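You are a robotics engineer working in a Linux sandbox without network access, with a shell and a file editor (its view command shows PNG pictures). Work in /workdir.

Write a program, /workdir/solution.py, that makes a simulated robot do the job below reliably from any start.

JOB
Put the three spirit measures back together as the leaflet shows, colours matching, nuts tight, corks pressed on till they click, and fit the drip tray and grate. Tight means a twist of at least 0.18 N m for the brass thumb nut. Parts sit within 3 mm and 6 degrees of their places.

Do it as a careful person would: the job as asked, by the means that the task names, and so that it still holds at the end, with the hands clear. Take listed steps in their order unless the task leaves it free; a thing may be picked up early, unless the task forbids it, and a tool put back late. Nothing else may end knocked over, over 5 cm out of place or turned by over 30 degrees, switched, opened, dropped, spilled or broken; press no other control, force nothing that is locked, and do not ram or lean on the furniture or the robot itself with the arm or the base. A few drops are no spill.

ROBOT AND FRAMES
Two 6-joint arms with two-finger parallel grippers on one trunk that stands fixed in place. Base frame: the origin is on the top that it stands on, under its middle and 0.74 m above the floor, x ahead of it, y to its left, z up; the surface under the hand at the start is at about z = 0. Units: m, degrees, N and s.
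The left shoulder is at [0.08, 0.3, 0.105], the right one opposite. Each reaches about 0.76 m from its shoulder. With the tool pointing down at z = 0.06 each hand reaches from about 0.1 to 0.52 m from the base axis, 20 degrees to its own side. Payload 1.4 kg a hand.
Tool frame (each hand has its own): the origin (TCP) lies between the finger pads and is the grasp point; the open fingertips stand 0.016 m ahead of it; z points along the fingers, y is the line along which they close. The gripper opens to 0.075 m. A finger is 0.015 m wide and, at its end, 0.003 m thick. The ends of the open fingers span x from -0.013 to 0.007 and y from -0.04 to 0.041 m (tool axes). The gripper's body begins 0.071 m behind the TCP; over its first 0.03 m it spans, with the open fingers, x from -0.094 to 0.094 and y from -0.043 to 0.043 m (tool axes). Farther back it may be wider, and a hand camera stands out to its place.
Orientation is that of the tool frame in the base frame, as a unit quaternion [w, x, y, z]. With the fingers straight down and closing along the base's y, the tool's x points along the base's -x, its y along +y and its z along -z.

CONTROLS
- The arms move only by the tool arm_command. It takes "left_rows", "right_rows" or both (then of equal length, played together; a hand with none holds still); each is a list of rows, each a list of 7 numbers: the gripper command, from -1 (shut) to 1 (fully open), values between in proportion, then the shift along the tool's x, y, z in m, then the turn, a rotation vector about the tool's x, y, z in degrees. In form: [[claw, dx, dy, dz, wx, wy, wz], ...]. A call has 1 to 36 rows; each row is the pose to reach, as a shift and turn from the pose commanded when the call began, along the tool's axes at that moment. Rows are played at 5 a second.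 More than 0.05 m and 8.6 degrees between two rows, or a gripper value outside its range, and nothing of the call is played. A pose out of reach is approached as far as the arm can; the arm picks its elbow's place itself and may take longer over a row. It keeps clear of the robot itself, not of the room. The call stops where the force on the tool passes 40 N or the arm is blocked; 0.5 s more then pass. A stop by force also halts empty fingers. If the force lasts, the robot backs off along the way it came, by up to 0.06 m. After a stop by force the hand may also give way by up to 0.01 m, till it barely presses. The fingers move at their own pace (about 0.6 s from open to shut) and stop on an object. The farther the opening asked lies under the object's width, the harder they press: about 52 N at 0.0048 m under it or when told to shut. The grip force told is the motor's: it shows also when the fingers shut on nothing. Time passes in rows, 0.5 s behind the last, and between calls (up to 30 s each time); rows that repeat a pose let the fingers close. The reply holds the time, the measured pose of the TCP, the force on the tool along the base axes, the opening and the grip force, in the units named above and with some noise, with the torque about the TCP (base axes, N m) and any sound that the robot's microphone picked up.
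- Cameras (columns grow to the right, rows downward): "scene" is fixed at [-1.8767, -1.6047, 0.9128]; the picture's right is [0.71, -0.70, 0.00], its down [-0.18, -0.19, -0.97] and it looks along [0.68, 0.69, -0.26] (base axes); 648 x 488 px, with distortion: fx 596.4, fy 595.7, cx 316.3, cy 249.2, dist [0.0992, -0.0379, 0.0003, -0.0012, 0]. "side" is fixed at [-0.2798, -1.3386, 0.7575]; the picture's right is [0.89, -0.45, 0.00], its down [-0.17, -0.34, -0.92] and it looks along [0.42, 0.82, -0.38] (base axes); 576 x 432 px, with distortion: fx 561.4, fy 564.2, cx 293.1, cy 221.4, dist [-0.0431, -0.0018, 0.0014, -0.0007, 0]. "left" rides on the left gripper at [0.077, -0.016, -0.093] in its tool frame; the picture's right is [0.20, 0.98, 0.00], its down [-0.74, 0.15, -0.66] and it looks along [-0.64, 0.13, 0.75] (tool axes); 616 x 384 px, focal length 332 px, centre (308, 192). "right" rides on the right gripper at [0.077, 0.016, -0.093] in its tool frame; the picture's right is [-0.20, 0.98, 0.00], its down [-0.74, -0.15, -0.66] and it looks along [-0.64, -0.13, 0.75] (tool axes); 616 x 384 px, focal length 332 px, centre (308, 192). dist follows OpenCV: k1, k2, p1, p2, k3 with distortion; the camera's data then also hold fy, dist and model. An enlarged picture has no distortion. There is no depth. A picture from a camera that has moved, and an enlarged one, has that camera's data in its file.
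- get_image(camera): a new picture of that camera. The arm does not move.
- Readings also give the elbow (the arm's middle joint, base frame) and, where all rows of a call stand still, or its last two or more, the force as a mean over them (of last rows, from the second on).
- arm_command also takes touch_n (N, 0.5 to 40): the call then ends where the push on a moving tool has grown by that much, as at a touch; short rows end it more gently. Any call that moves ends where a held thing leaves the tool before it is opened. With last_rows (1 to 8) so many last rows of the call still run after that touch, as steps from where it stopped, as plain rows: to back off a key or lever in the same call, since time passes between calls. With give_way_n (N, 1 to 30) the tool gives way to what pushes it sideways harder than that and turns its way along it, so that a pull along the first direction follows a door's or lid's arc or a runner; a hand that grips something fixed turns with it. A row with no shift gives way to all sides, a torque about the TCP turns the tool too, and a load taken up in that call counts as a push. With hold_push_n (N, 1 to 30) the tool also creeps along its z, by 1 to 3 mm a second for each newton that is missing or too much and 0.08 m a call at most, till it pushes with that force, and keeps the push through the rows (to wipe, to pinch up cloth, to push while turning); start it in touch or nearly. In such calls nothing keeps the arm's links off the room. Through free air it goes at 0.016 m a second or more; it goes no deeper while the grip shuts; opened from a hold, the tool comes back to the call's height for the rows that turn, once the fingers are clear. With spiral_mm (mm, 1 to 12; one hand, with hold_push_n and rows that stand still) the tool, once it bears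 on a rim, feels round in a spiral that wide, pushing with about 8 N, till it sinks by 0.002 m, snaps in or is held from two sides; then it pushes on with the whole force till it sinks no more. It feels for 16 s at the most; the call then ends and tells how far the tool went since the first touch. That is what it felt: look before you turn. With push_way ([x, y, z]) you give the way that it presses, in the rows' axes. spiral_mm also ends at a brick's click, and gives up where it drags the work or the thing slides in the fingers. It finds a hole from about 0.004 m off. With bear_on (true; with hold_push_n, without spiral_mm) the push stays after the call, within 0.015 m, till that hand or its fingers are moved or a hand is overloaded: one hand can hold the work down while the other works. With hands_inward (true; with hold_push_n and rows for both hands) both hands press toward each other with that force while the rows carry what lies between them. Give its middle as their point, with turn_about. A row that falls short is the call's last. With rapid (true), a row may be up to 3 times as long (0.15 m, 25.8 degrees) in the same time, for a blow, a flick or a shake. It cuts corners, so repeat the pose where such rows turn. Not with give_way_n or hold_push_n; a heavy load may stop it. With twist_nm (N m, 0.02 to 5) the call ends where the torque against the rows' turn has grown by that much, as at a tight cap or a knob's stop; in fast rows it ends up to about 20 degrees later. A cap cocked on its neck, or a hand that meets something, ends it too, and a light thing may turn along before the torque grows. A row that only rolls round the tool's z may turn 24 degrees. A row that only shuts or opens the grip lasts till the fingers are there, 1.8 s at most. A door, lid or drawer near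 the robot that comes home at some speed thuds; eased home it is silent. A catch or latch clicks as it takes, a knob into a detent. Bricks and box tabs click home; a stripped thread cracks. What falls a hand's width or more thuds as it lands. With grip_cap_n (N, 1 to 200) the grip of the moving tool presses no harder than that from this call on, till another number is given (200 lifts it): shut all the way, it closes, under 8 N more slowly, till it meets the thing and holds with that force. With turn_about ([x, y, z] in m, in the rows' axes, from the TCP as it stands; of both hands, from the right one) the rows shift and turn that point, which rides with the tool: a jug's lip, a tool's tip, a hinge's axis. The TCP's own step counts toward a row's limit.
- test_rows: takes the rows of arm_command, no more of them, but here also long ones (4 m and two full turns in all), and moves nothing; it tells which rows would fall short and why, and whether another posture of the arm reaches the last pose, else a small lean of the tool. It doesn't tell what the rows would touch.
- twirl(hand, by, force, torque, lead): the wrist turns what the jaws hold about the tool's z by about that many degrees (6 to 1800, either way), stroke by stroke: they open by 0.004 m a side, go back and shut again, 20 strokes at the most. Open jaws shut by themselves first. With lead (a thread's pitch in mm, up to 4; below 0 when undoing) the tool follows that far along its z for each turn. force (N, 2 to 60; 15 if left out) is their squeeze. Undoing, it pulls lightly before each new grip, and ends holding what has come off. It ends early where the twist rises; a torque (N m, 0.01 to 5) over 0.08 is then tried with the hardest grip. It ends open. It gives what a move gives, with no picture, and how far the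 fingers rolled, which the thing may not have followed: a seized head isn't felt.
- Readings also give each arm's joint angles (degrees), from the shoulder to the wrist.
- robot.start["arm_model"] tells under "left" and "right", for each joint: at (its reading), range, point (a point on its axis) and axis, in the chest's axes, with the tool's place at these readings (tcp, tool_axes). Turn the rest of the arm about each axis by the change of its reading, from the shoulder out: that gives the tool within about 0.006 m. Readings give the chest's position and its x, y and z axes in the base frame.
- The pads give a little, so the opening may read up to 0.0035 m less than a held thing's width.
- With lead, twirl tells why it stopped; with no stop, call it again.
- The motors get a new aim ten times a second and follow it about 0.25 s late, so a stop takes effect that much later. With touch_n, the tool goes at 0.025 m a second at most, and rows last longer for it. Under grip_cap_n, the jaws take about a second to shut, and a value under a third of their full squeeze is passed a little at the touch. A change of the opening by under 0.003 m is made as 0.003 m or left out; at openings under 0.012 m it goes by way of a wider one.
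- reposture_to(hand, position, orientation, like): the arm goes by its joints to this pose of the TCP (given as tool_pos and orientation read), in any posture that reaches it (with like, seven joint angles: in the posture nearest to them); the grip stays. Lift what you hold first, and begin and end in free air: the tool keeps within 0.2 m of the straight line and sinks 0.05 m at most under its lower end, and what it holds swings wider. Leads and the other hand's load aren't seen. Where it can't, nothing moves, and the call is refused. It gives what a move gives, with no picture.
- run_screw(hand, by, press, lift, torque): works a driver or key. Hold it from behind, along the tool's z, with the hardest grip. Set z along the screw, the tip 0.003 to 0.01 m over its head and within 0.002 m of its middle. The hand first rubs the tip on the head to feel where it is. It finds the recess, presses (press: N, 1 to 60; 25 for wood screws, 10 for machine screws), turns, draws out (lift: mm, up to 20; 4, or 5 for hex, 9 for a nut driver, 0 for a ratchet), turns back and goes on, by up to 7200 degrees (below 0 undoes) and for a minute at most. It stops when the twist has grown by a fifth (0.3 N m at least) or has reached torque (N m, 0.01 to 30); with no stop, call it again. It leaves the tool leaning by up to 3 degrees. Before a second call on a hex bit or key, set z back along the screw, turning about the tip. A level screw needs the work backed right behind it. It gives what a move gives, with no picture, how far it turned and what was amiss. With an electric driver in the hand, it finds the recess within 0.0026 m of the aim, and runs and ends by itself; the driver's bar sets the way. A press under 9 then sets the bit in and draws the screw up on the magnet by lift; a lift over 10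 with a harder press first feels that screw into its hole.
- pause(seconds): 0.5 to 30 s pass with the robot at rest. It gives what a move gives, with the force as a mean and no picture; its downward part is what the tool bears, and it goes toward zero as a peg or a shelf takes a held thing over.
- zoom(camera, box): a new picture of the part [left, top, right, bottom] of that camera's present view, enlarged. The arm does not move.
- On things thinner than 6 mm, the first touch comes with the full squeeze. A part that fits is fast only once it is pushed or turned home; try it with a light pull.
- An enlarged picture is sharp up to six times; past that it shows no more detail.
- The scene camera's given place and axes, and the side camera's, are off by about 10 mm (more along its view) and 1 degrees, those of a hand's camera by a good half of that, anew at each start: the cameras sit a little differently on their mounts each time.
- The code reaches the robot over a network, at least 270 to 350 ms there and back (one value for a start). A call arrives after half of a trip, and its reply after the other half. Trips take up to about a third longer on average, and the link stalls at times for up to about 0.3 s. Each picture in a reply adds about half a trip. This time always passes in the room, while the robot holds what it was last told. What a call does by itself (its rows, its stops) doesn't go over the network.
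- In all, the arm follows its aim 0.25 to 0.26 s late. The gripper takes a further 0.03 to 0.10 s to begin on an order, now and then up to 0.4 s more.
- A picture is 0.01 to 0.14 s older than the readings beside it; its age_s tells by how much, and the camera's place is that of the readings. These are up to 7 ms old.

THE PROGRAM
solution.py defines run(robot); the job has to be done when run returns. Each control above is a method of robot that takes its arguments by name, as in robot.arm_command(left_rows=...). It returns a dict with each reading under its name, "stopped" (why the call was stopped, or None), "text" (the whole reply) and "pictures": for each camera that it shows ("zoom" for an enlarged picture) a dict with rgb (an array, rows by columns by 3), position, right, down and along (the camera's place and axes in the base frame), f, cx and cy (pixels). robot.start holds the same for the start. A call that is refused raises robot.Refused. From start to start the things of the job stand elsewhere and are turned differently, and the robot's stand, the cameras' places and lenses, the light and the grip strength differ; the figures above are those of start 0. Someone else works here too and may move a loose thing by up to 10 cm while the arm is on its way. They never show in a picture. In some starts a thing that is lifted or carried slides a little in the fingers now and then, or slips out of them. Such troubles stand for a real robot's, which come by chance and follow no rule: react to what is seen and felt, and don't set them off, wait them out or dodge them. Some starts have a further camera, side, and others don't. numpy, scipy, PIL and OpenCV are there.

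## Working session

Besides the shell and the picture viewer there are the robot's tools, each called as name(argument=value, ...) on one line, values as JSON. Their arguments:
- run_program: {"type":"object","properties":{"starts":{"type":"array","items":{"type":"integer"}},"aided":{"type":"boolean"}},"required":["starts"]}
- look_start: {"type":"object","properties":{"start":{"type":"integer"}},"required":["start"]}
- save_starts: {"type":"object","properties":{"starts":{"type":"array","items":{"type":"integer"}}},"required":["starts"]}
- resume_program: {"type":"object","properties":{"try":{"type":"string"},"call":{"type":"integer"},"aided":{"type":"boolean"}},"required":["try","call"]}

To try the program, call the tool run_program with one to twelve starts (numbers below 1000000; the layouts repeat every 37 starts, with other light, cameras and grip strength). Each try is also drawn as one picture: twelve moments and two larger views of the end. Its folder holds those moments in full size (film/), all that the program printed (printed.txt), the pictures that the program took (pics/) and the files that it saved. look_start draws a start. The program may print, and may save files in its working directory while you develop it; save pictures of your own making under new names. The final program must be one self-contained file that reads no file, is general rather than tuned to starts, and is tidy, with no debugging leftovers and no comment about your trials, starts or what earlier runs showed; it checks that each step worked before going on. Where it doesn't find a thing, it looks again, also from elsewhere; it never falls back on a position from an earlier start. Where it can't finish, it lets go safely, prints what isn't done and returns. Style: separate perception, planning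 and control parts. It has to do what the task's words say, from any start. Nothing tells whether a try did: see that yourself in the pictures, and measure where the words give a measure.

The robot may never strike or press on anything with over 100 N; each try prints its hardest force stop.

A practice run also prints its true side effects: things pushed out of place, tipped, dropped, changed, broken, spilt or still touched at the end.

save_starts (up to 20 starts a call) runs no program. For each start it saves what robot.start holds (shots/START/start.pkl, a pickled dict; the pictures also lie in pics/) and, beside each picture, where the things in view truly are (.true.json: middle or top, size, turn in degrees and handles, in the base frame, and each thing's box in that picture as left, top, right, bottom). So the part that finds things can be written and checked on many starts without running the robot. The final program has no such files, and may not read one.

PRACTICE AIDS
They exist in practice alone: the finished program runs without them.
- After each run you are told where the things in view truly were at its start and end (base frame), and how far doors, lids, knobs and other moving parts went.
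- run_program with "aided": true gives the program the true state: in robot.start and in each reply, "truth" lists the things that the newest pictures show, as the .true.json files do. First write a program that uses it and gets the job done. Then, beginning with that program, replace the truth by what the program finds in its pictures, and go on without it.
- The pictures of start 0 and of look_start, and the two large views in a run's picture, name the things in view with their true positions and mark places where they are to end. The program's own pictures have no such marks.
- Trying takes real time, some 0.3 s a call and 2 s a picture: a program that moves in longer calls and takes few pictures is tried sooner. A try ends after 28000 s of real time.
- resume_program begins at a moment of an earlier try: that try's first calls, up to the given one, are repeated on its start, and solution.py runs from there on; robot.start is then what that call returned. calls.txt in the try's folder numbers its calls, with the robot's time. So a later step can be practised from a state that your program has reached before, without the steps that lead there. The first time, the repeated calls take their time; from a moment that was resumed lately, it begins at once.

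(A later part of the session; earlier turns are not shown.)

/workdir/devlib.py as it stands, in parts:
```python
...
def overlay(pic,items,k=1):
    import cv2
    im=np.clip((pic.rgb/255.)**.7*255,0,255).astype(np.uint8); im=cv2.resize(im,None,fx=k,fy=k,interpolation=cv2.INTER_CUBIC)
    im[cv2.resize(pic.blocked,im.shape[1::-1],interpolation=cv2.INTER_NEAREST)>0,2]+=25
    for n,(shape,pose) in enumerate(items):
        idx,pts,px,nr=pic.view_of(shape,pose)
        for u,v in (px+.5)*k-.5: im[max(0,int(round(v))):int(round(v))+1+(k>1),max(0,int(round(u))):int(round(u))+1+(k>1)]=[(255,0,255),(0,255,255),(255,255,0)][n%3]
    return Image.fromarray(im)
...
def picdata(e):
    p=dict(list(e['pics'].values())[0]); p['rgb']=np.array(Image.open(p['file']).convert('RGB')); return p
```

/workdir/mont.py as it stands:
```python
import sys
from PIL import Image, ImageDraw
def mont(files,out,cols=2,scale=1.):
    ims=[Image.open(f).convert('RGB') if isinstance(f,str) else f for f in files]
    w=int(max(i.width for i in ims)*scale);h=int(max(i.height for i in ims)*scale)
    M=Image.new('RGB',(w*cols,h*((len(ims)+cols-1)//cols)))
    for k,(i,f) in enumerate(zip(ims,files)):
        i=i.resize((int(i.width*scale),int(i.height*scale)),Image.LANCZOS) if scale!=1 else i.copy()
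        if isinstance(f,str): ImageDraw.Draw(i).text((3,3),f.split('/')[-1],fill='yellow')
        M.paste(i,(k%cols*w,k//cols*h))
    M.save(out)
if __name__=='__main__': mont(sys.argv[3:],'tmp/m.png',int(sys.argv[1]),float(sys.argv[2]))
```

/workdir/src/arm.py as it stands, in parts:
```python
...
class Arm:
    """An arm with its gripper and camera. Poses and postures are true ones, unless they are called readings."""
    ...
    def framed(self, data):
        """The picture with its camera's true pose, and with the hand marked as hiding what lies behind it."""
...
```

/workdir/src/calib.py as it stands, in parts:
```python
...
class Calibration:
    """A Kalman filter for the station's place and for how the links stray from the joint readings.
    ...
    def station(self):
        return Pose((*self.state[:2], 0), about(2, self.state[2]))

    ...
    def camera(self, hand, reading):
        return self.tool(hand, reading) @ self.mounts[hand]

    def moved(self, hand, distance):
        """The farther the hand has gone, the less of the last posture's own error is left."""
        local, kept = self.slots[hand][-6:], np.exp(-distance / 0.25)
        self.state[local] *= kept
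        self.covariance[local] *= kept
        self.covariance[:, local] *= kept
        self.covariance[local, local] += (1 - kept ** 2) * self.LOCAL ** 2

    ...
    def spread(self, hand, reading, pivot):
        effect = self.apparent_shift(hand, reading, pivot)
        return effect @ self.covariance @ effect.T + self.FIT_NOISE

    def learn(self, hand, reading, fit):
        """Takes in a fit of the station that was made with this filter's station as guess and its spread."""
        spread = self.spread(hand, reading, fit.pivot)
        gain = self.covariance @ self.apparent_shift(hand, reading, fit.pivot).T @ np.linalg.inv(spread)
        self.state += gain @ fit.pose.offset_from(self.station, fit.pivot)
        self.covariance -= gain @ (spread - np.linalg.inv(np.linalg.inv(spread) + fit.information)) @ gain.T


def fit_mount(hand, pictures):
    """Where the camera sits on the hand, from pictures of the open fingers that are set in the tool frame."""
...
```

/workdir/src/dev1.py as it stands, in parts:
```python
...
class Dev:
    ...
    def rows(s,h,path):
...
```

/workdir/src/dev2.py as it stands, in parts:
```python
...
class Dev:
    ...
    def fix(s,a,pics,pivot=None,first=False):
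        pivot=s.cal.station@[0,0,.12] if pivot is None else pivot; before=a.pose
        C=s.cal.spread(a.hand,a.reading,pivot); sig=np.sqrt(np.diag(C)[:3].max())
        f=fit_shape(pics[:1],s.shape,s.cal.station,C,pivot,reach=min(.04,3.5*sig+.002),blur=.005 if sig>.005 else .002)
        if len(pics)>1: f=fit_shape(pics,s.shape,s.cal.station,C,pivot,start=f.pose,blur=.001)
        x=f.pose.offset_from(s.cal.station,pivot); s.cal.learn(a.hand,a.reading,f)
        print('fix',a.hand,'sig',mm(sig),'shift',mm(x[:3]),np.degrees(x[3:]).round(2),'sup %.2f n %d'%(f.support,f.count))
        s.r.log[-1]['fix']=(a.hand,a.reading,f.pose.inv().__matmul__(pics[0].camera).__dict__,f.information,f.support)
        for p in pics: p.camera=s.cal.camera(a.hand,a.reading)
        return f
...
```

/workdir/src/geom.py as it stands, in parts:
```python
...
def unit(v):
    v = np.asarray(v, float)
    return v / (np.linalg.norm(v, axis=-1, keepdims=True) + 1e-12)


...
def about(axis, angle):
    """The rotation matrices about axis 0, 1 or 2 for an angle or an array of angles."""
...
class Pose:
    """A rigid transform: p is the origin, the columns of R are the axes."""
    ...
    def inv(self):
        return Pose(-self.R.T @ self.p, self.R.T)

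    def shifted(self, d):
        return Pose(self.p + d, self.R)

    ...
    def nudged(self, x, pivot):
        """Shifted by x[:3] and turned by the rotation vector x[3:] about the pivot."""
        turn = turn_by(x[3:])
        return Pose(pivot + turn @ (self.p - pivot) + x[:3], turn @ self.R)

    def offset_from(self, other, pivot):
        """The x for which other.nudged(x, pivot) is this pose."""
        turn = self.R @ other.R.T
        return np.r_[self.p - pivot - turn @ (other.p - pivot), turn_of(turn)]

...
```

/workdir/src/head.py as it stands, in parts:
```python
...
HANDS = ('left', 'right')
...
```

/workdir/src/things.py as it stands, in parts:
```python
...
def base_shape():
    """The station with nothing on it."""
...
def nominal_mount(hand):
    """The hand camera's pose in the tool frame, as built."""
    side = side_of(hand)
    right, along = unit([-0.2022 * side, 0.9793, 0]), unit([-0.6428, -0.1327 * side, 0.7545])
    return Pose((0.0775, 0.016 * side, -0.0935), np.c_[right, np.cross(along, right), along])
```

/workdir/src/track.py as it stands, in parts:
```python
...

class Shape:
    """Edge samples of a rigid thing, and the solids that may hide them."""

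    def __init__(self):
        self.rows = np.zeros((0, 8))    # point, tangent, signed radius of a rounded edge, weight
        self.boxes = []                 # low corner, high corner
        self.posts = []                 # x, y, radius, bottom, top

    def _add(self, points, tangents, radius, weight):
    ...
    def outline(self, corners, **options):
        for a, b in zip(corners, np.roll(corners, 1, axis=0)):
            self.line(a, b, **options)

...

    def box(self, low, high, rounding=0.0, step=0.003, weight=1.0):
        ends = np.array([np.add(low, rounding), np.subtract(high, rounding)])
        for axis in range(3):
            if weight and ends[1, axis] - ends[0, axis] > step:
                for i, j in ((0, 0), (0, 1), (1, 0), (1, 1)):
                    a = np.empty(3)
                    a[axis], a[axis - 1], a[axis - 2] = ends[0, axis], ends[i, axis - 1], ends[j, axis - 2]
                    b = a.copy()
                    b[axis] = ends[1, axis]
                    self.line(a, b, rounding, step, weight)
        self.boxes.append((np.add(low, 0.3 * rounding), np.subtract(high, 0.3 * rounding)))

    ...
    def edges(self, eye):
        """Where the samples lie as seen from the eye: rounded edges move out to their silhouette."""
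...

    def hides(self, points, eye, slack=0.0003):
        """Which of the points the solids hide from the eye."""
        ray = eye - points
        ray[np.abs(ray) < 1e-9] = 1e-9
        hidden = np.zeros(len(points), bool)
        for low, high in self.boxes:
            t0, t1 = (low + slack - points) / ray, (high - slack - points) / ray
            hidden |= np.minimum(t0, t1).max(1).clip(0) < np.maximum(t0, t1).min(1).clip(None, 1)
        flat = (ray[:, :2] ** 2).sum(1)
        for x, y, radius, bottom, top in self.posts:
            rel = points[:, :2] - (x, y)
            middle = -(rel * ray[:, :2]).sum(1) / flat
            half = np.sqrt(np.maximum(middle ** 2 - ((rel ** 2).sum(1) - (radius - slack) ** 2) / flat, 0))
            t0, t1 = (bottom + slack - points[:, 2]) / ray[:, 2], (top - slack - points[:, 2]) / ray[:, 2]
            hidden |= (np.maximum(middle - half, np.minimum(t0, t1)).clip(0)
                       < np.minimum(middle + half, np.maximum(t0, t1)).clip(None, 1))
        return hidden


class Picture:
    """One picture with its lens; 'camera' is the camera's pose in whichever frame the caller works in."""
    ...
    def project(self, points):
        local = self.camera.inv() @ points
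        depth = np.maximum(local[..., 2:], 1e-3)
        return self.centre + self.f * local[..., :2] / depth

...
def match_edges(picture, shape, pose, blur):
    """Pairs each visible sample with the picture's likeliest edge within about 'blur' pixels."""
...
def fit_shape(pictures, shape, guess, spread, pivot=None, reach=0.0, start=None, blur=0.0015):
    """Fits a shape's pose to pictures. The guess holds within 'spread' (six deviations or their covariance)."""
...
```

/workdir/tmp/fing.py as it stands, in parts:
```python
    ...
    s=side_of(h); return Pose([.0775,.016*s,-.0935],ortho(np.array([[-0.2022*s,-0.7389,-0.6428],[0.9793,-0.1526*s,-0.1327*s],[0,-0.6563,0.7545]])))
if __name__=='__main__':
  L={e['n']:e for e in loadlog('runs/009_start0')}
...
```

run_program(starts=[0], aided=true)

```text
start 0: the program ran to its end; ended at 149 s after 71 calls; force stops 0; side effects: none; picture: runs/010_start0/film.png
truly, at the start (base frame, m): orange seal ring middle [0.464, -0.259, 0.004], turned 13.0 degrees; blue float middle [0.318, 0.267, 0.009], turned 101.0 degrees; red-banded sight tube middle [0.137, -0.072, 0.028], turned 174.0 degrees; red measure head middle [0.365, -0.374, 0.01], turned -139.0 degrees; orange seal ring middle [0.479, -0.179, 0.004], turned 2.0 degrees; blue float middle [0.245, 0.231, 0.009], turned 172.0 degrees; green-banded sight tube middle [0.517, -0.114, 0.035], turned 93.0 degrees; green measure head middle [0.166, -0.251, 0.01], turned -82.0 degrees; orange seal ring middle [0.247, 0.303, 0.004], turned 6.0 degrees; blue float middle [0.435, 0.158, 0.009], turned 101.0 degrees; yellow-banded sight tube middle [0.312, 0.049, 0.045], turned 178.0 degrees; yellow measure head middle [0.18, -0.139, 0.01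], turned -108.0 degrees; black drip tray middle [0.569, 0.113, 0.009], turned 59.0 degrees; steel drip grate middle [0.473, -0.464, 0.013], turned -106.0 degrees; brass thumb nut middle [0.159, -0.384, 0.006], turned -69.0 degrees; bottle cork middle [0.365, 0.036, 0.012], turned 90.0 degrees
truly, at the end (base frame, m): orange seal ring middle [0.464, -0.259, 0.004], turned 13.0 degrees; blue float middle [0.318, 0.267, 0.009], turned 101.0 degrees; red-banded sight tube middle [0.137, -0.072, 0.028], turned 174.0 degrees; red measure head middle [0.365, -0.374, 0.01], turned -139.0 degrees; orange seal ring middle [0.479, -0.179, 0.004], turned 2.0 degrees; blue float middle [0.245, 0.231, 0.009], turned 172.0 degrees; green-banded sight tube middle [0.517, -0.114, 0.035], turned 93.0 degrees; green measure head middle [0.166, -0.251, 0.01], turned -82.0 degrees; orange seal ring middle [0.247, 0.303, 0.004], turned 6.0 degrees; blue float middle [0.435, 0.158, 0.009], turned 101.0 degrees; yellow-banded sight tube middle [0.312, 0.049, 0.045], turned 178.0 degrees; yellow measure head middle [0.18, -0.139, 0.01], turned -108.0 degrees; black drip tray middle [0.569, 0.113, 0.009], turned 59.0 degrees; steel drip grate middle [0.473, -0.464, 0.013], turned -106.0 degrees; brass thumb nut middle [0.159, -0.384, 0.006], turned -69.0 degrees; bottle cork middle [0.365, 0.036, 0.012], turned 90.0 degrees
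left mount [ 5.2 -4.   0.5]
right mount [ 2.7 -4.8  2.4]
fix right sig 24.2 shift [6.4 1.5 8.2] [ 0.34 -1.79  0.62] sup 0.73 n 1995
fix right sig 5.6 shift [-4.4 -0.3 -1.9] [ 0.08  0.06 -0.44] sup 0.79 n 2143
fix right sig 4.0 shift [3.2 0.5 4.1] [ 1.38 -0.31 -0.67] sup 0.73 n 2031
right station [ 341.2 -153.4] -0.73 [ 0.05 -0.74  0.01  0.59 -1.23  1.16  0.    0.05  0.17  0.52 -0.31  0.03  0.    0.    0.    0.14 -0.15  0.06  0.32  0.01  0.27  0.18 -0.14 -0.29]
nut 19 lag [-0.07  0.96 -0.32  0.05  0.23 -0.13]
nut 21 lag [-0.28 -0.29  0.35  0.33  0.39 -0.41]
nut 23 lag [-0.44  0.54  0.23  0.21  0.07 -0.07]
no view nut 0.2 319.68589983950267 25
grate 25 lag [ 0.23  0.46 -0.4  -0.68 -0.17 -0.35]
grate 27 lag [ 0.39  0.73 -0.47  0.12 -0.36  0.64]
grate 29 lag [ 0.23  0.04  0.24  0.21 -0.25  0.03]
head 31 lag [-0.09 -0.43  0.45 -0.22  0.13  0.46]
head 33 lag [-0.33  0.58 -0.53  0.45  0.45 -0.2 ]
gtube 35 lag [ 0.11  0.41  0.37 -0.39 -0.46 -0.45]
rtube 37 lag [ 0.52  0.33  0.35 -0.67 -0.39  0.44]
rtube 39 lag [ 0.53  0.23  0.74 -0.2  -0.35  0.37]
fix left sig 18.9 shift [ 4.8 -9.4 15.1] [-3.07 -0.6   1.13] sup 0.77 n 2348
fix left sig 3.6 shift [-0.   0.8 -0.8] [ 0.11 -0.28  0.01] sup 0.79 n 2135
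fix left sig 4.0 shift [ 1.2 -2.   5.4] [-0.21 -0.35  0.28] sup 0.74 n 2172
left station [ 338.2 -147.7] 0.49 [-0.3  -0.15  1.01  1.5   1.83  0.37  0.   -0.06  0.11  0.33  0.06 -0.03  0.    0.    0.    0.02  0.09 -0.05 -0.03  0.08  0.33  0.07 -0.09  0.22]
ytube 51 lag [ 0.37 -0.71  0.65 -0.36 -0.73  0.27]
ytube 53 lag [ 0.4   0.43 -0.18  0.31 -0.55 -0.25]
cork 55 lag [ 0.    0.97 -0.15 -0.13 -0.47  0.36]
cork 57 lag [-0.25  0.84  0.26  0.25  0.33 -0.08]
cork 59 lag [-0.    0.86 -0.02 -0.25 -0.65 -0.61]
float 61 lag [ 0.32 -0.94  0.54 -0.33  0.13  0.28]
float 63 lag [-0.12  1.34 -1.55  0.82  0.6   0.29]
no view ring 0.18 -179.08089521628577 35
ring 65 lag [ 0.16 -1.16  1.51 -1.17  0.75 -0.05]
tray 67 lag [ 0.17  1.04 -1.11  0.01 -0.49  0.03]
tray 69 lag [-0.45  0.52 -0.25  0.2   0.6   0.18]
tray 71 lag [-0.21  0.64 -1.23  0.77  0.2  -0.38]
```

```bash
cd /workdir && ls runs/010_start0/pics | grep png | tr '\n' ' '; cd runs/010_start0/pics; python3 - <<'E'
import sys;sys.path.insert(0,'/workdir')
from devlib import *
ims=[]
for n in (19,21,23,25,27,29,31,33,35,37,39,51):
    a=np.array(Image.open(f'{n:03d}_zoom.png').convert('RGB'))/255.
    ims.append(Image.fromarray((a**.7*255).astype(np.uint8)))
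mont(ims,'/workdir/tmp/m.png',3,1)
E
```

```text
000_left.png 000_right.png 000_scene.png 000_side.png 005_zoom.png 010_zoom.png 012_right.png 013_zoom.png 016_right.png 017_zoom.png 020_right.png 021_zoom.png 023_zoom.png 026_zoom.png 029_zoom.png 032_zoom.png 034_zoom.png 037_zoom.png 039_zoom.png 042_zoom.png 045_zoom.png 048_zoom.png 051_zoom.png 055_left.png 056_zoom.png 059_left.png 060_zoom.png 063_left.png 064_zoom.png 066_zoom.png 069_zoom.png 071_zoom.png 074_zoom.png 076_zoom.png 079_zoom.png 081_zoom.png 083_zoom.png 086_zoom.png 089_zoom.png 091_zoom.png Traceback (most recent call last):
  File "<stdin>", line 5, in <module>
    fp = builtins.open(filename, "rb")
FileNotFoundError: [Errno 2] No such file or directory: '019_zoom.png'
```

View /workdir/tmp/m.png

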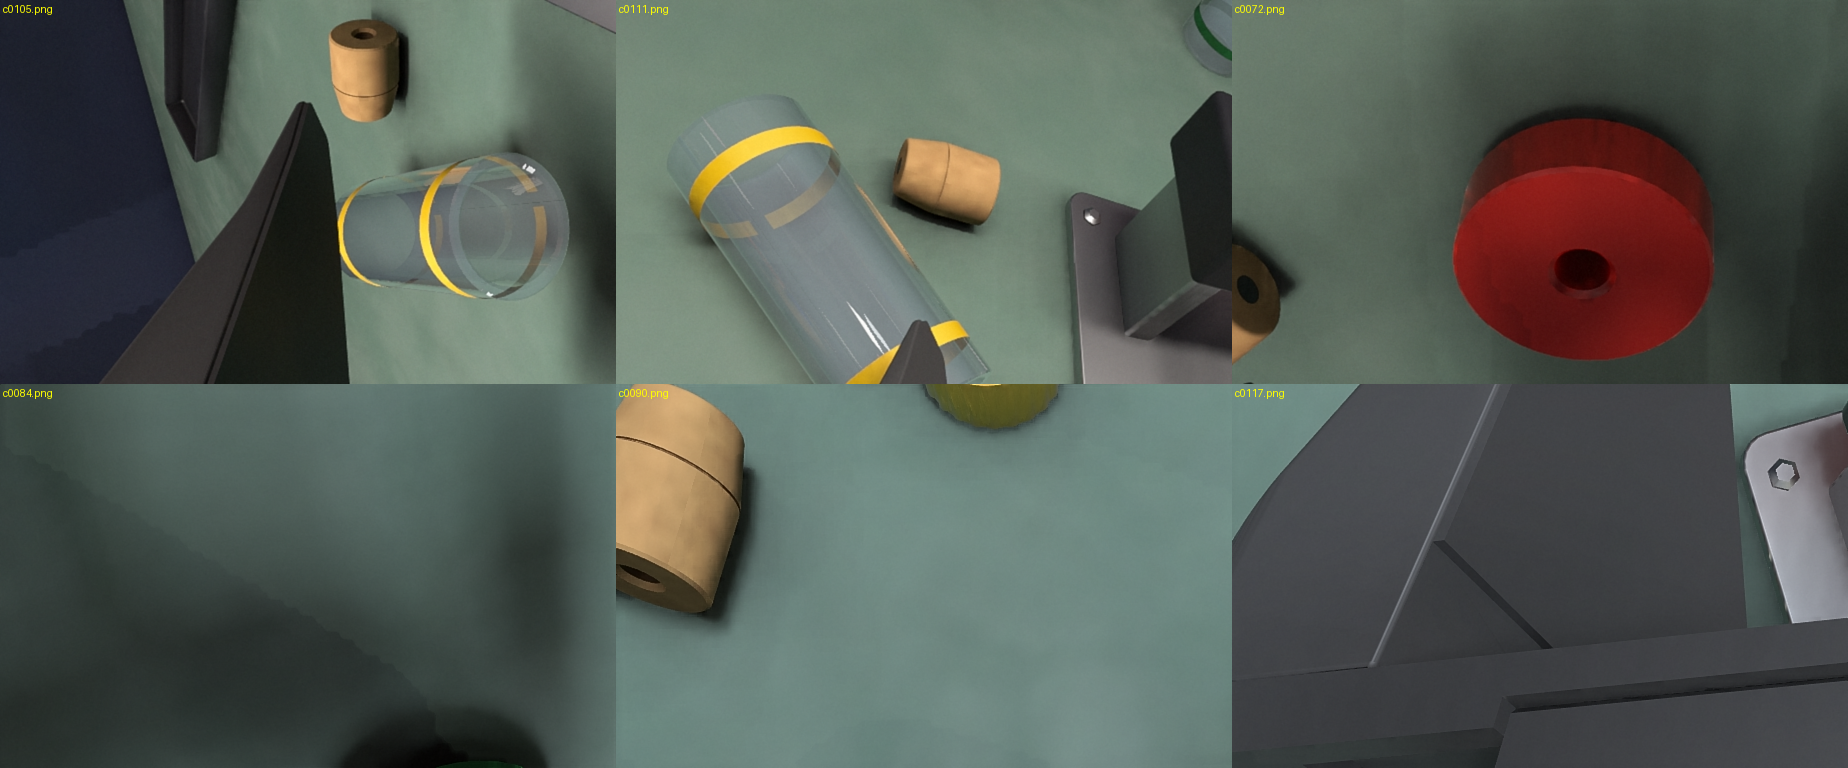

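```bash
cd /workdir && head -14 runs/010_start0/calls.txt | tr '\n' ';'; cat >> devlib.py <<'E'
def load2(run):
    "log written by src/log.py; entries get n (1-based) and their picture's file"
    D=pickle.load(open(run+'/log.pkl','rb'));F=sorted((f for f in glob.glob(run+'/pics/*.png') if not os.path.basename(f).startswith('000_')),key=lambda f:int(os.path.basename(f).split('_')[0]))
    last=D['start']
    for n,e in enumerate(D['log']):
        e['n']=n+1
        for k,p in e.get('pics',{}).items(): p['file']=F.pop(0)
        if 'left_tool_pos' in e.get('out',{}): last=e['out']
        e['last']=last
    return D['log']
def gam(a,g=.7): return Image.fromarray(((np.asarray(a)/255.)**g*255).astype(np.uint8))
def show(run,ns,cols=3,scale=1,g=.7):
    from PIL import ImageDraw
    L=load2(run);ims=[]
    for n in ns:
        im=gam(picdata(L[n-1])['rgb'],g);ImageDraw.Draw(im).text((3,3),f"{n} {L[n-1]['tag']}",fill='yellow');ims.append(im)
    mont(ims,'/workdir/tmp/m.png',cols,scale)
def libs(names='head geom coll track things calib arm'):
    ns={}
    for f in names.split(): exec(compile(open(f'/workdir/src/{f}.py').read(),f'/workdir/src/{f}.py','exec'),ns)
    return ns
E
python3 -c "
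from devlib import *
show('runs/010_start0',(19,21,23,25,27,29,31,33,35,37,39,51))"
```

```text
1 2.5 s arm_command;2 3.6 s reposture_to;3 8.5 s arm_command;4 8.8 s zoom;5 11.6 s arm_command;6 12.6 s reposture_to;7 17.5 s arm_command;8 17.9 s zoom;9 21.2 s arm_command;10 21.5 s get_image;11 22.1 s zoom;12 25.9 s arm_command;13 26.2 s get_image;14 26.7 s zoom;
```

View /workdir/tmp/m.png

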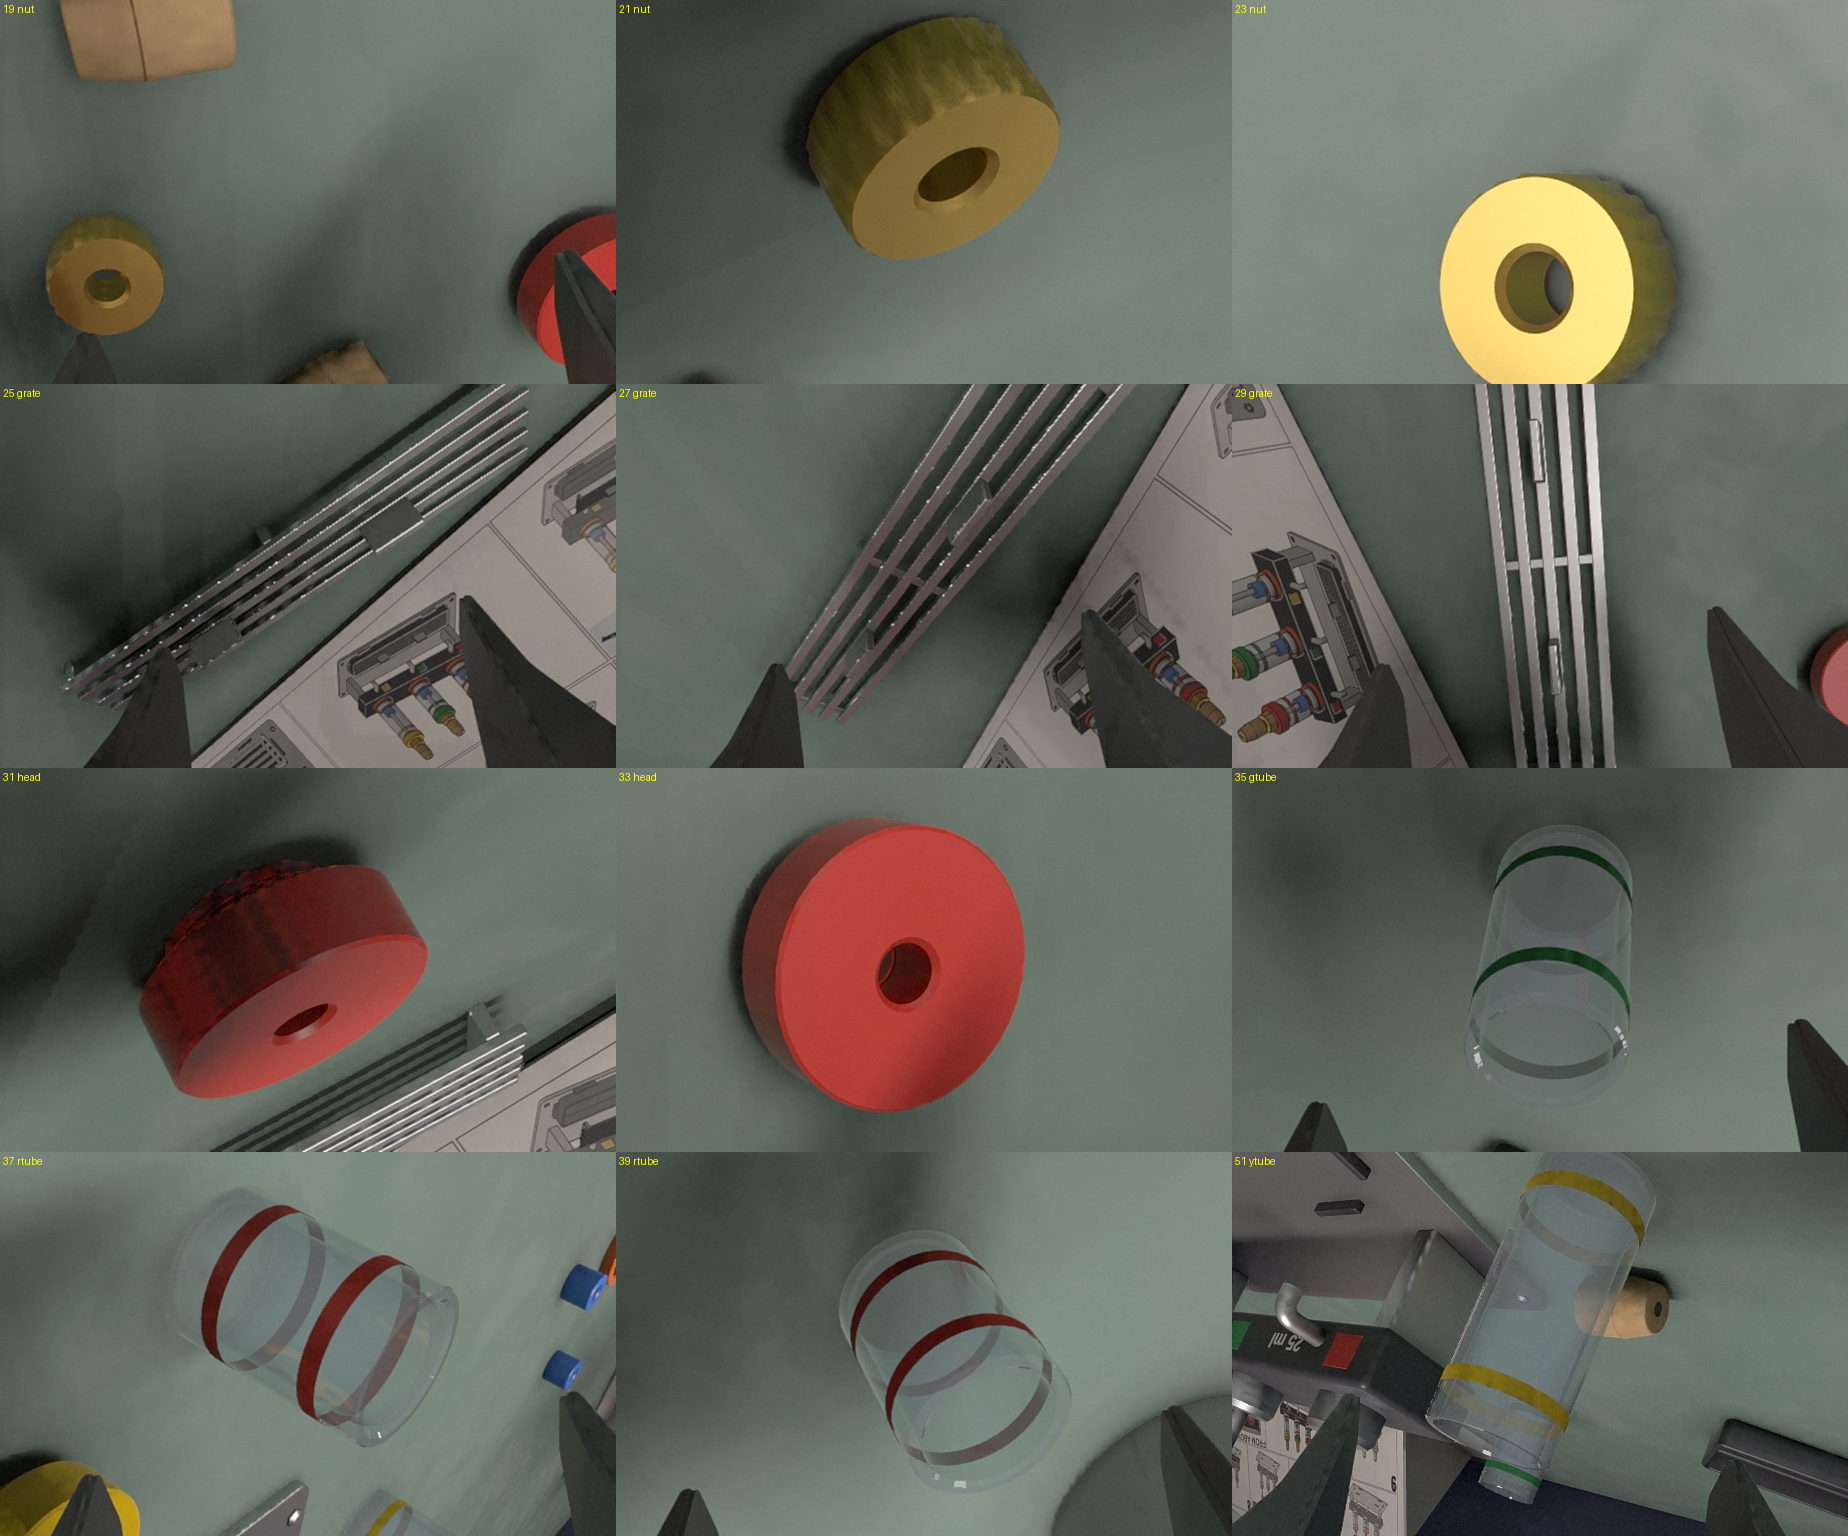

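```bash
cd /workdir && python3 -c "
from devlib import *
show('runs/010_start0',(53,55,57,59,61,63,65,67,69,71),cols=4,scale=.78,g=.55)"
```

```text
(no output)
```

View /workdir/tmp/m.png

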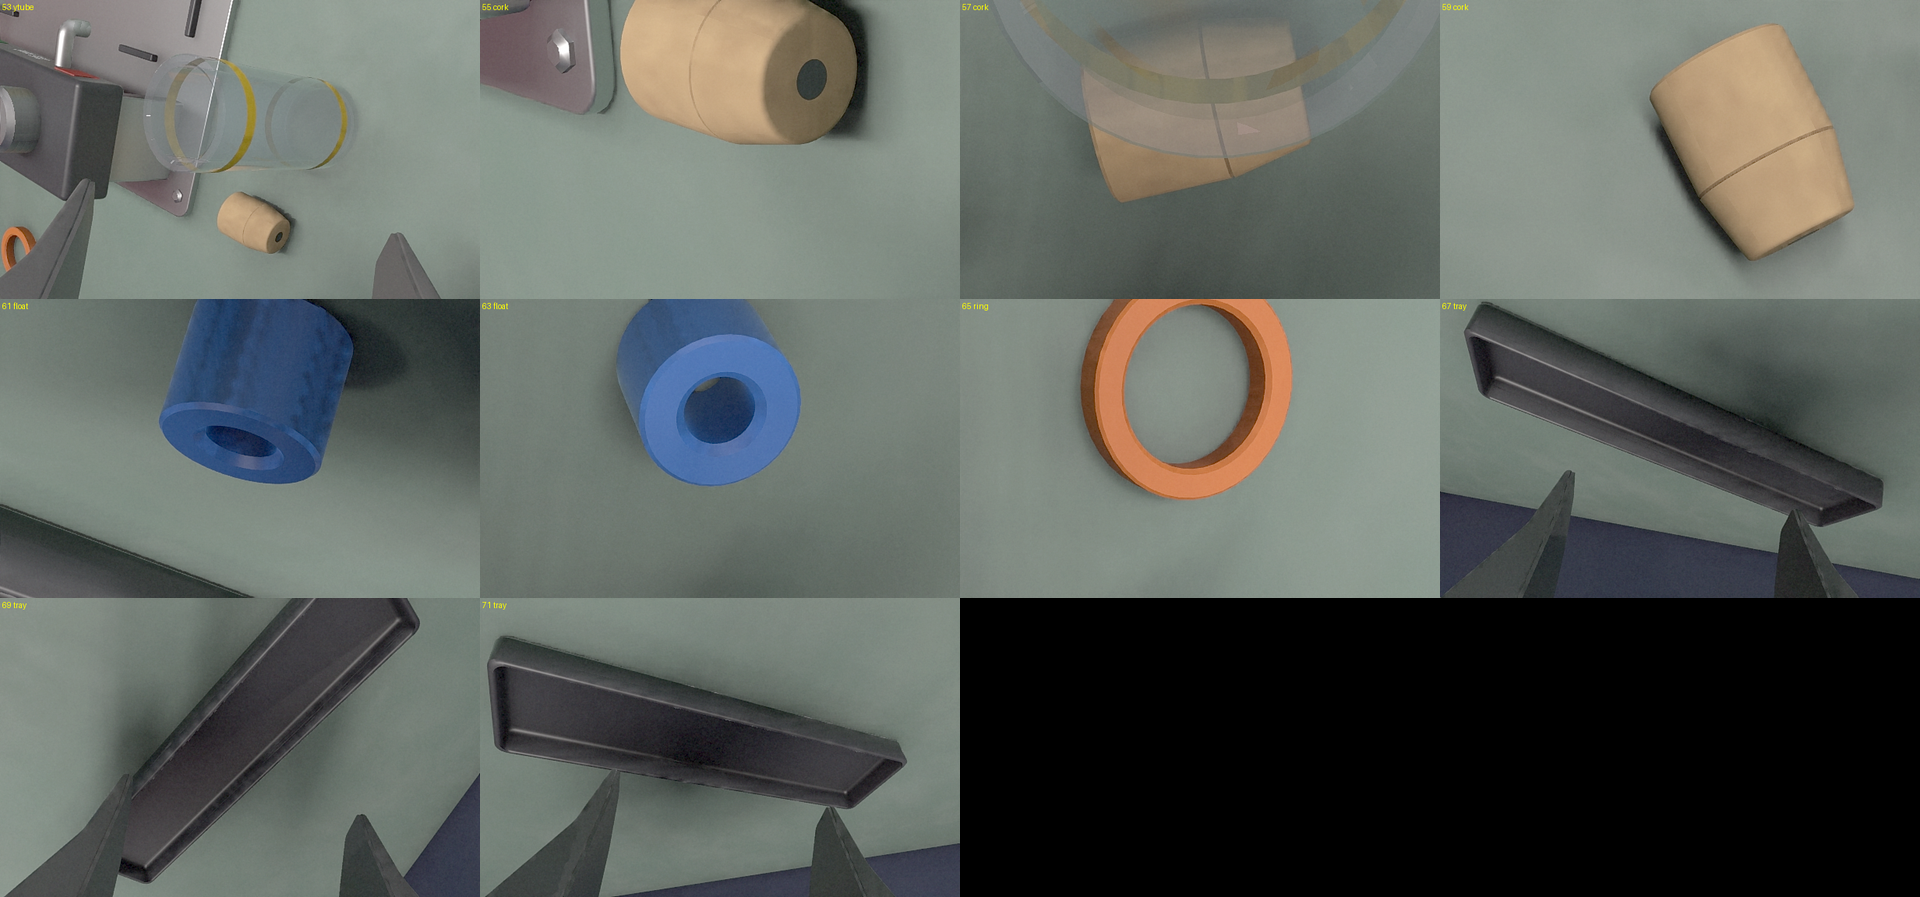

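```bash
cd /workdir && cat >> src/track.py <<'E'
E
python3 - <<'E'
s=open('/workdir/src/track.py').read()
s=s.replace('''    def box(self, low''','''    def turned(self, profile, rings, step=0.0012):
        """A round body from its outer profile of (radius, z), with rings of (radius, z, weight) that show on it."""
        for (r0, z0), (r1, z1) in zip(profile, profile[1:]):
            if z1 - z0 > 2 * step:
                self.line((0, 0, z0), (0, 0, z1), r0, step, taper=r1 - r0)
            slices = 1 + int(abs(r1 - r0) / 0.0007) if z1 > z0 else 0
            for a, b in zip(np.arange(slices) / max(slices, 1), np.arange(1, slices + 1) / max(slices, 1)):
                radius = min(r0 + (r1 - r0) * a, r0 + (r1 - r0) * b)
                self.posts.append((0, 0, radius, z0 + (z1 - z0) * a - SLACK * (a > 0), z0 + (z1 - z0) * b + SLACK * (b < 1)))
        for radius, z, weight in rings:
            self.circle(radius, z, step=step, weight=weight)
        return self

    def box(self, low''')
s=s.replace('''class Shape:''','''SLACK = 0.0003              # a solid does not hide what lies this little under its skin


class Shape:''')
s=s.replace("def hides(self, points, eye, slack=0.0003):","def hides(self, points, eye):").replace("low + slack","low + SLACK").replace("high - slack","high - SLACK").replace("radius - slack","radius - SLACK").replace("bottom + slack","bottom + SLACK").replace("top - slack","top - SLACK")
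open('/workdir/src/track.py','w').write(s)
E
cat > tmp/pfit.py <<'E'
import sys;sys.path.insert(0,'/workdir')
from devlib import *
globals().update(libs())
from scipy.optimize import least_squares
class Rec(Shape):
    "keeps sample counts fixed while sizes vary"
    counts=None
    def __init__(s): super().__init__(); s.i=0
    def n(s,n):
        if s.i>=len(Rec.counts): Rec.counts.append(n)
        s.i+=1; return Rec.counts[s.i-1]
    def line(s,a,b,radius=0.,step=.003,weight=1.,taper=0.):
        L=np.linalg.norm(np.subtract(a,b)); super().line(a,b,radius,L/s.n(max(2,round(L/step))),weight,taper)
    def circle(s,radius,z,x=0.,y=0.,step=.002,weight=1.): super().circle(radius,z,x,y,2*np.pi*radius/s.n(max(12,round(2*np.pi*radius/step))),weight)
def pictures(run,ns_):
    "replays the calibration; returns pictures with true cameras"
    L=load2(run);cal=Calibration();cal.state[:3]=(.3425,-.151,0);out={};sh=base_shape()
    class R: start=L[0]['last']
    arms={h:Arm(R,h,cal) for h in HANDS};seen=set();prev=None
    for e in L:
        if e.get('pics'):
            h=e['args']['camera'];a=arms[h];a.reply=e['last']
            if h not in seen: seen.add(h);p=Picture(picdata(e),nominal_mount(h));cal.mounts[h]=fit_mount(h,[p]);continue
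            if 'fix' in e:
                h,q,cam,info,sup=e['fix'];piv=cal.station@[0,0,.12];ps=[a.framed(picdata(x)) for x in(L[e['n']-2],e)];cal.moved(h,1)
                st=ps[0].camera@Pose(cam['p'],cam['R']).inv();cal.learn(h,a.reading,fit_shape(ps,sh,cal.station,cal.spread(h,a.reading,piv),piv,start=st,blur=.001))
    for h in HANDS: cal.moved(h,9)
    for n in ns_:
        e=L[n-1];a=arms[e['args']['camera']];a.reply=e['last'];out[n]=a.framed(picdata(e))
    return out
def refine(make,P0,items,fixed=(),sig=.001,its=5,spread=(.01,.01,.004,.015,.015,.05),blur0=.001,reach=.02):
    "items: list of (pictures, guess pose)"
    names=list(P0);p=np.array(list(P0.values()))/1000.;p0=p.copy();Rec.counts=[]
    mk=lambda x:make(type('o',(),dict(zip(names,x))))
    sh=mk(p);poses=[]
    for ps,g in items:
        fs=[fit_shape(ps,sh,g,spread,reach=reach,start=g.shifted(ps[0].camera.R[:,2]*dz),blur=blur0) for dz in((-.008,0,.008) if reach else (0,))];poses.append(max(fs,key=lambda f:f.support).pose)
    sg=np.array([1e-6 if k in fixed else sig for k in names])
    for it in range(its):
        sh=mk(p);M=[]
        for gi,(ps,g) in enumerate(items):
            for pic in ps:
                w=max(1,[.0008,.0005,.0003,.0002,.0002,.0002][it]*pic.f/np.linalg.norm(g.p-pic.camera.p))
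                idx,pts,px,nr,off,odds=match_edges(pic,sh,poses[gi],w);M.append((gi,pic,idx,px+nr*off[:,None],nr,np.sqrt(odds*sh.rows[idx,7])))
        cache={}
        def res(x):
            k=tuple(x[:len(p)])
            if k not in cache: cache.clear();cache[k]=mk(x[:len(p)])
            s=cache[k];out=[(x[:len(p)]-p0)/sg]
            for gi,pic,idx,t,nr,w in M:
                pose=poses[gi].nudged(x[len(p)+6*gi:][:6],poses[gi].p)
                out+=[((pic.project(pose@s.edges(pose.inv()@pic.camera.p)[idx])-t)*nr).sum(1)*w*.5,pose.offset_from(items[gi][1],items[gi][1].p)/spread]
            return np.concatenate(out)
        r=least_squares(res,np.r_[p,np.zeros(6*len(items))],x_scale=.001,loss='soft_l1',max_nfev=4)
        p=r.x[:len(p)];poses=[P.nudged(r.x[len(p)+6*i:][:6],P.p) for i,P in enumerate(poses)]
    sh=mk(p);print({k:round(float(v)*1000,2) for k,v in zip(names,p)},'rms %.2f'%np.sqrt(np.mean(r.fun**2)))
    for (ps,g),P in zip(items,poses):
        x=P.offset_from(g,g.p);print('   ',(x[:3]*1000).round(1),'depth',round(x[:3]@unit(g.p-ps[0].camera.p)*1000,1),np.degrees(x[3:]).round(1),'sup %.2f'%fit_shape(ps,sh,P,spread,blur=.0003).support)
    return [overlay(ps[0],[(sh,P)]) for (ps,g),P in zip(items,poses)]
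def ring(g): return Rec().turned([(g.r,g.c),(g.r,g.h-g.c)],[(g.r,g.c,1),(g.r,g.h-g.c,1),(g.ri,g.h-g.ci,1)])
def flo(g): return Rec().turned([(g.r,g.c),(g.r,g.h-g.c),(g.r-g.c,g.h)],[(g.r,g.c,1),(g.r,g.h-g.c,1),(g.r-g.c,g.h,.5),(g.ri,g.h,1)])
def head(g): return Rec().turned([(g.r,g.b),(g.r,g.h-g.c),(g.r-g.c,g.h)],[(g.r,g.b,1),(g.r,g.h-g.c,1),(g.r-g.c,g.h,.5),(g.ri,g.h,1)])
def nut(g): return Rec().turned([(g.r,g.c),(g.r,g.h-g.c),(g.rt,g.h)],[(g.r,g.c,1),(g.rt,g.h,1),(g.ri,g.h,1)])
def cork(g): return Rec().turned([(g.r-g.c,0),(g.r,g.c),(g.r,g.m),(g.rt,g.h)],[(g.r,g.c,1),(g.r,g.m,.5),(g.rt,g.h,1),(g.ri,0,1),(g.rd,g.h,1)])
def tube(H):
    def f(g):
        s=Rec();s.turned([(g.r,0),(g.r,H)],[(g.r,0,.3)]+[(g.r,z,1) for z in(g.a,g.a+g.w,H-g.b,H-g.b-g.w)]+[(g.r,H,.3)]);return s
    return f
def tray(g):
    s=Rec();s.box((-g.w,-g.l,0),(g.w,g.l,g.h),rounding=g.c,step=.004)
    s.outline([(i*g.wi,j*g.li,g.h) for i,j in((1,1),(1,-1),(-1,-1),(-1,1))],weight=.3);return s
def grate(g):
    s=Rec()
    for k in range(-2,3): s.box((k*g.p-g.w,-g.l,g.z0),(k*g.p+g.w,g.l,g.z1),weight=0); s.outline([(k*g.p+i*g.w,j*g.l,g.z1) for i,j in((1,1),(1,-1),(-1,-1),(-1,1))],step=.005)
    for k in(1,-1): s.box((-g.ft,k*g.fy-g.fl,g.z1),(g.ft,k*g.fy+g.fl,g.h),step=.002)
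    return s
if __name__=='__main__':
    P=pictures('runs/010_start0',range(19,72,2));U=lambda x,y,yaw=0:Pose([x,y,0],about(2,np.radians(yaw)));I=[]
    I+=refine(nut,dict(r=13.3,h=12,c=.8,rt=12.9,ri=5.3),[([P[n]],U(.159,-.384)) for n in(21,23)],fixed=['h'])
    I+=refine(head,dict(r=21.5,h=20,b=6,c=.8,ri=5.5),[([P[n]],U(.365,-.374)) for n in(31,33)],fixed=['r','h'])
    I+=refine(flo,dict(r=10.5,h=17,c=.6,ri=6),[([P[n]],U(.435,.158)) for n in(61,63)],fixed=['r'])[:1]
    I+=refine(ring,dict(r=22,h=8,c=.8,ri=16,ci=.8),[([P[n]],U(.247,.303)) for n in(65,)],fixed=['r','h'])
    for yaw in(90,270): J=refine(cork,dict(r=11.5,h=30,c=.7,m=18,rt=9.2,ri=4.2,rd=3.4),[([P[n]],Pose([.365,.036,.0115],about(2,np.radians(yaw))@about(1,np.pi/2))@Pose([0,0,-.015])) for n in(55,59)],fixed=['h','ri']);I+=J[1:]
    I+=refine(tube(.055),dict(r=19.5,a=10,b=10,w=4.5),[([P[n]],U(.137,-.072)) for n in(37,39)],sig=.002,blur0=.002)[:1]
    I+=refine(tube(.069),dict(r=19.5,a=10,b=10,w=4.5),[([P[n]],U(.517,-.114)) for n in(35,)],sig=.002,blur0=.002)
    I+=refine(tube(.089),dict(r=19.5,a=10,b=10,w=4.5),[([P[n]],U(.312,.049)) for n in(51,53)],sig=.002,blur0=.002)[:1]
    I+=refine(tray,dict(w=27.5,l=110,h=17,c=1.5,wi=24.5,li=107),[([P[n]],U(.569,.113,59+90)) for n in(67,69,71)],fixed=['l'],blur0=.002)[2:]
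    I+=refine(grate,dict(p=10,w=2.8,l=105.5,z0=10,z1=13,ft=1.5,fy=42,fl=12,h=26),[([P[n]],U(.473,-.464,-106+90)) for n in(25,27,29)],fixed=['l','h'],blur0=.002,sig=.002)
    mont(I,'tmp/m.png',4,.8)
E
time python3 tmp/pfit.py
```

```text
Traceback (most recent call last):
  File "/workdir/tmp/pfit.py", line 78, in <module>
    P=pictures('runs/010_start0',range(19,72,2));U=lambda x,y,yaw=0:Pose([x,y,0],about(2,np.radians(yaw)));I=[]
  File "/workdir/tmp/pfit.py", line 29, in pictures
    e=L[n-1];a=arms[e['args']['camera']];a.reply=e['last'];out[n]=a.framed(picdata(e))
                    ~~~~~~~~~^^^^^^^^^^
KeyError: 'camera'

real	0m2.020s
user	0m1.936s
sys	0m0.098s
```

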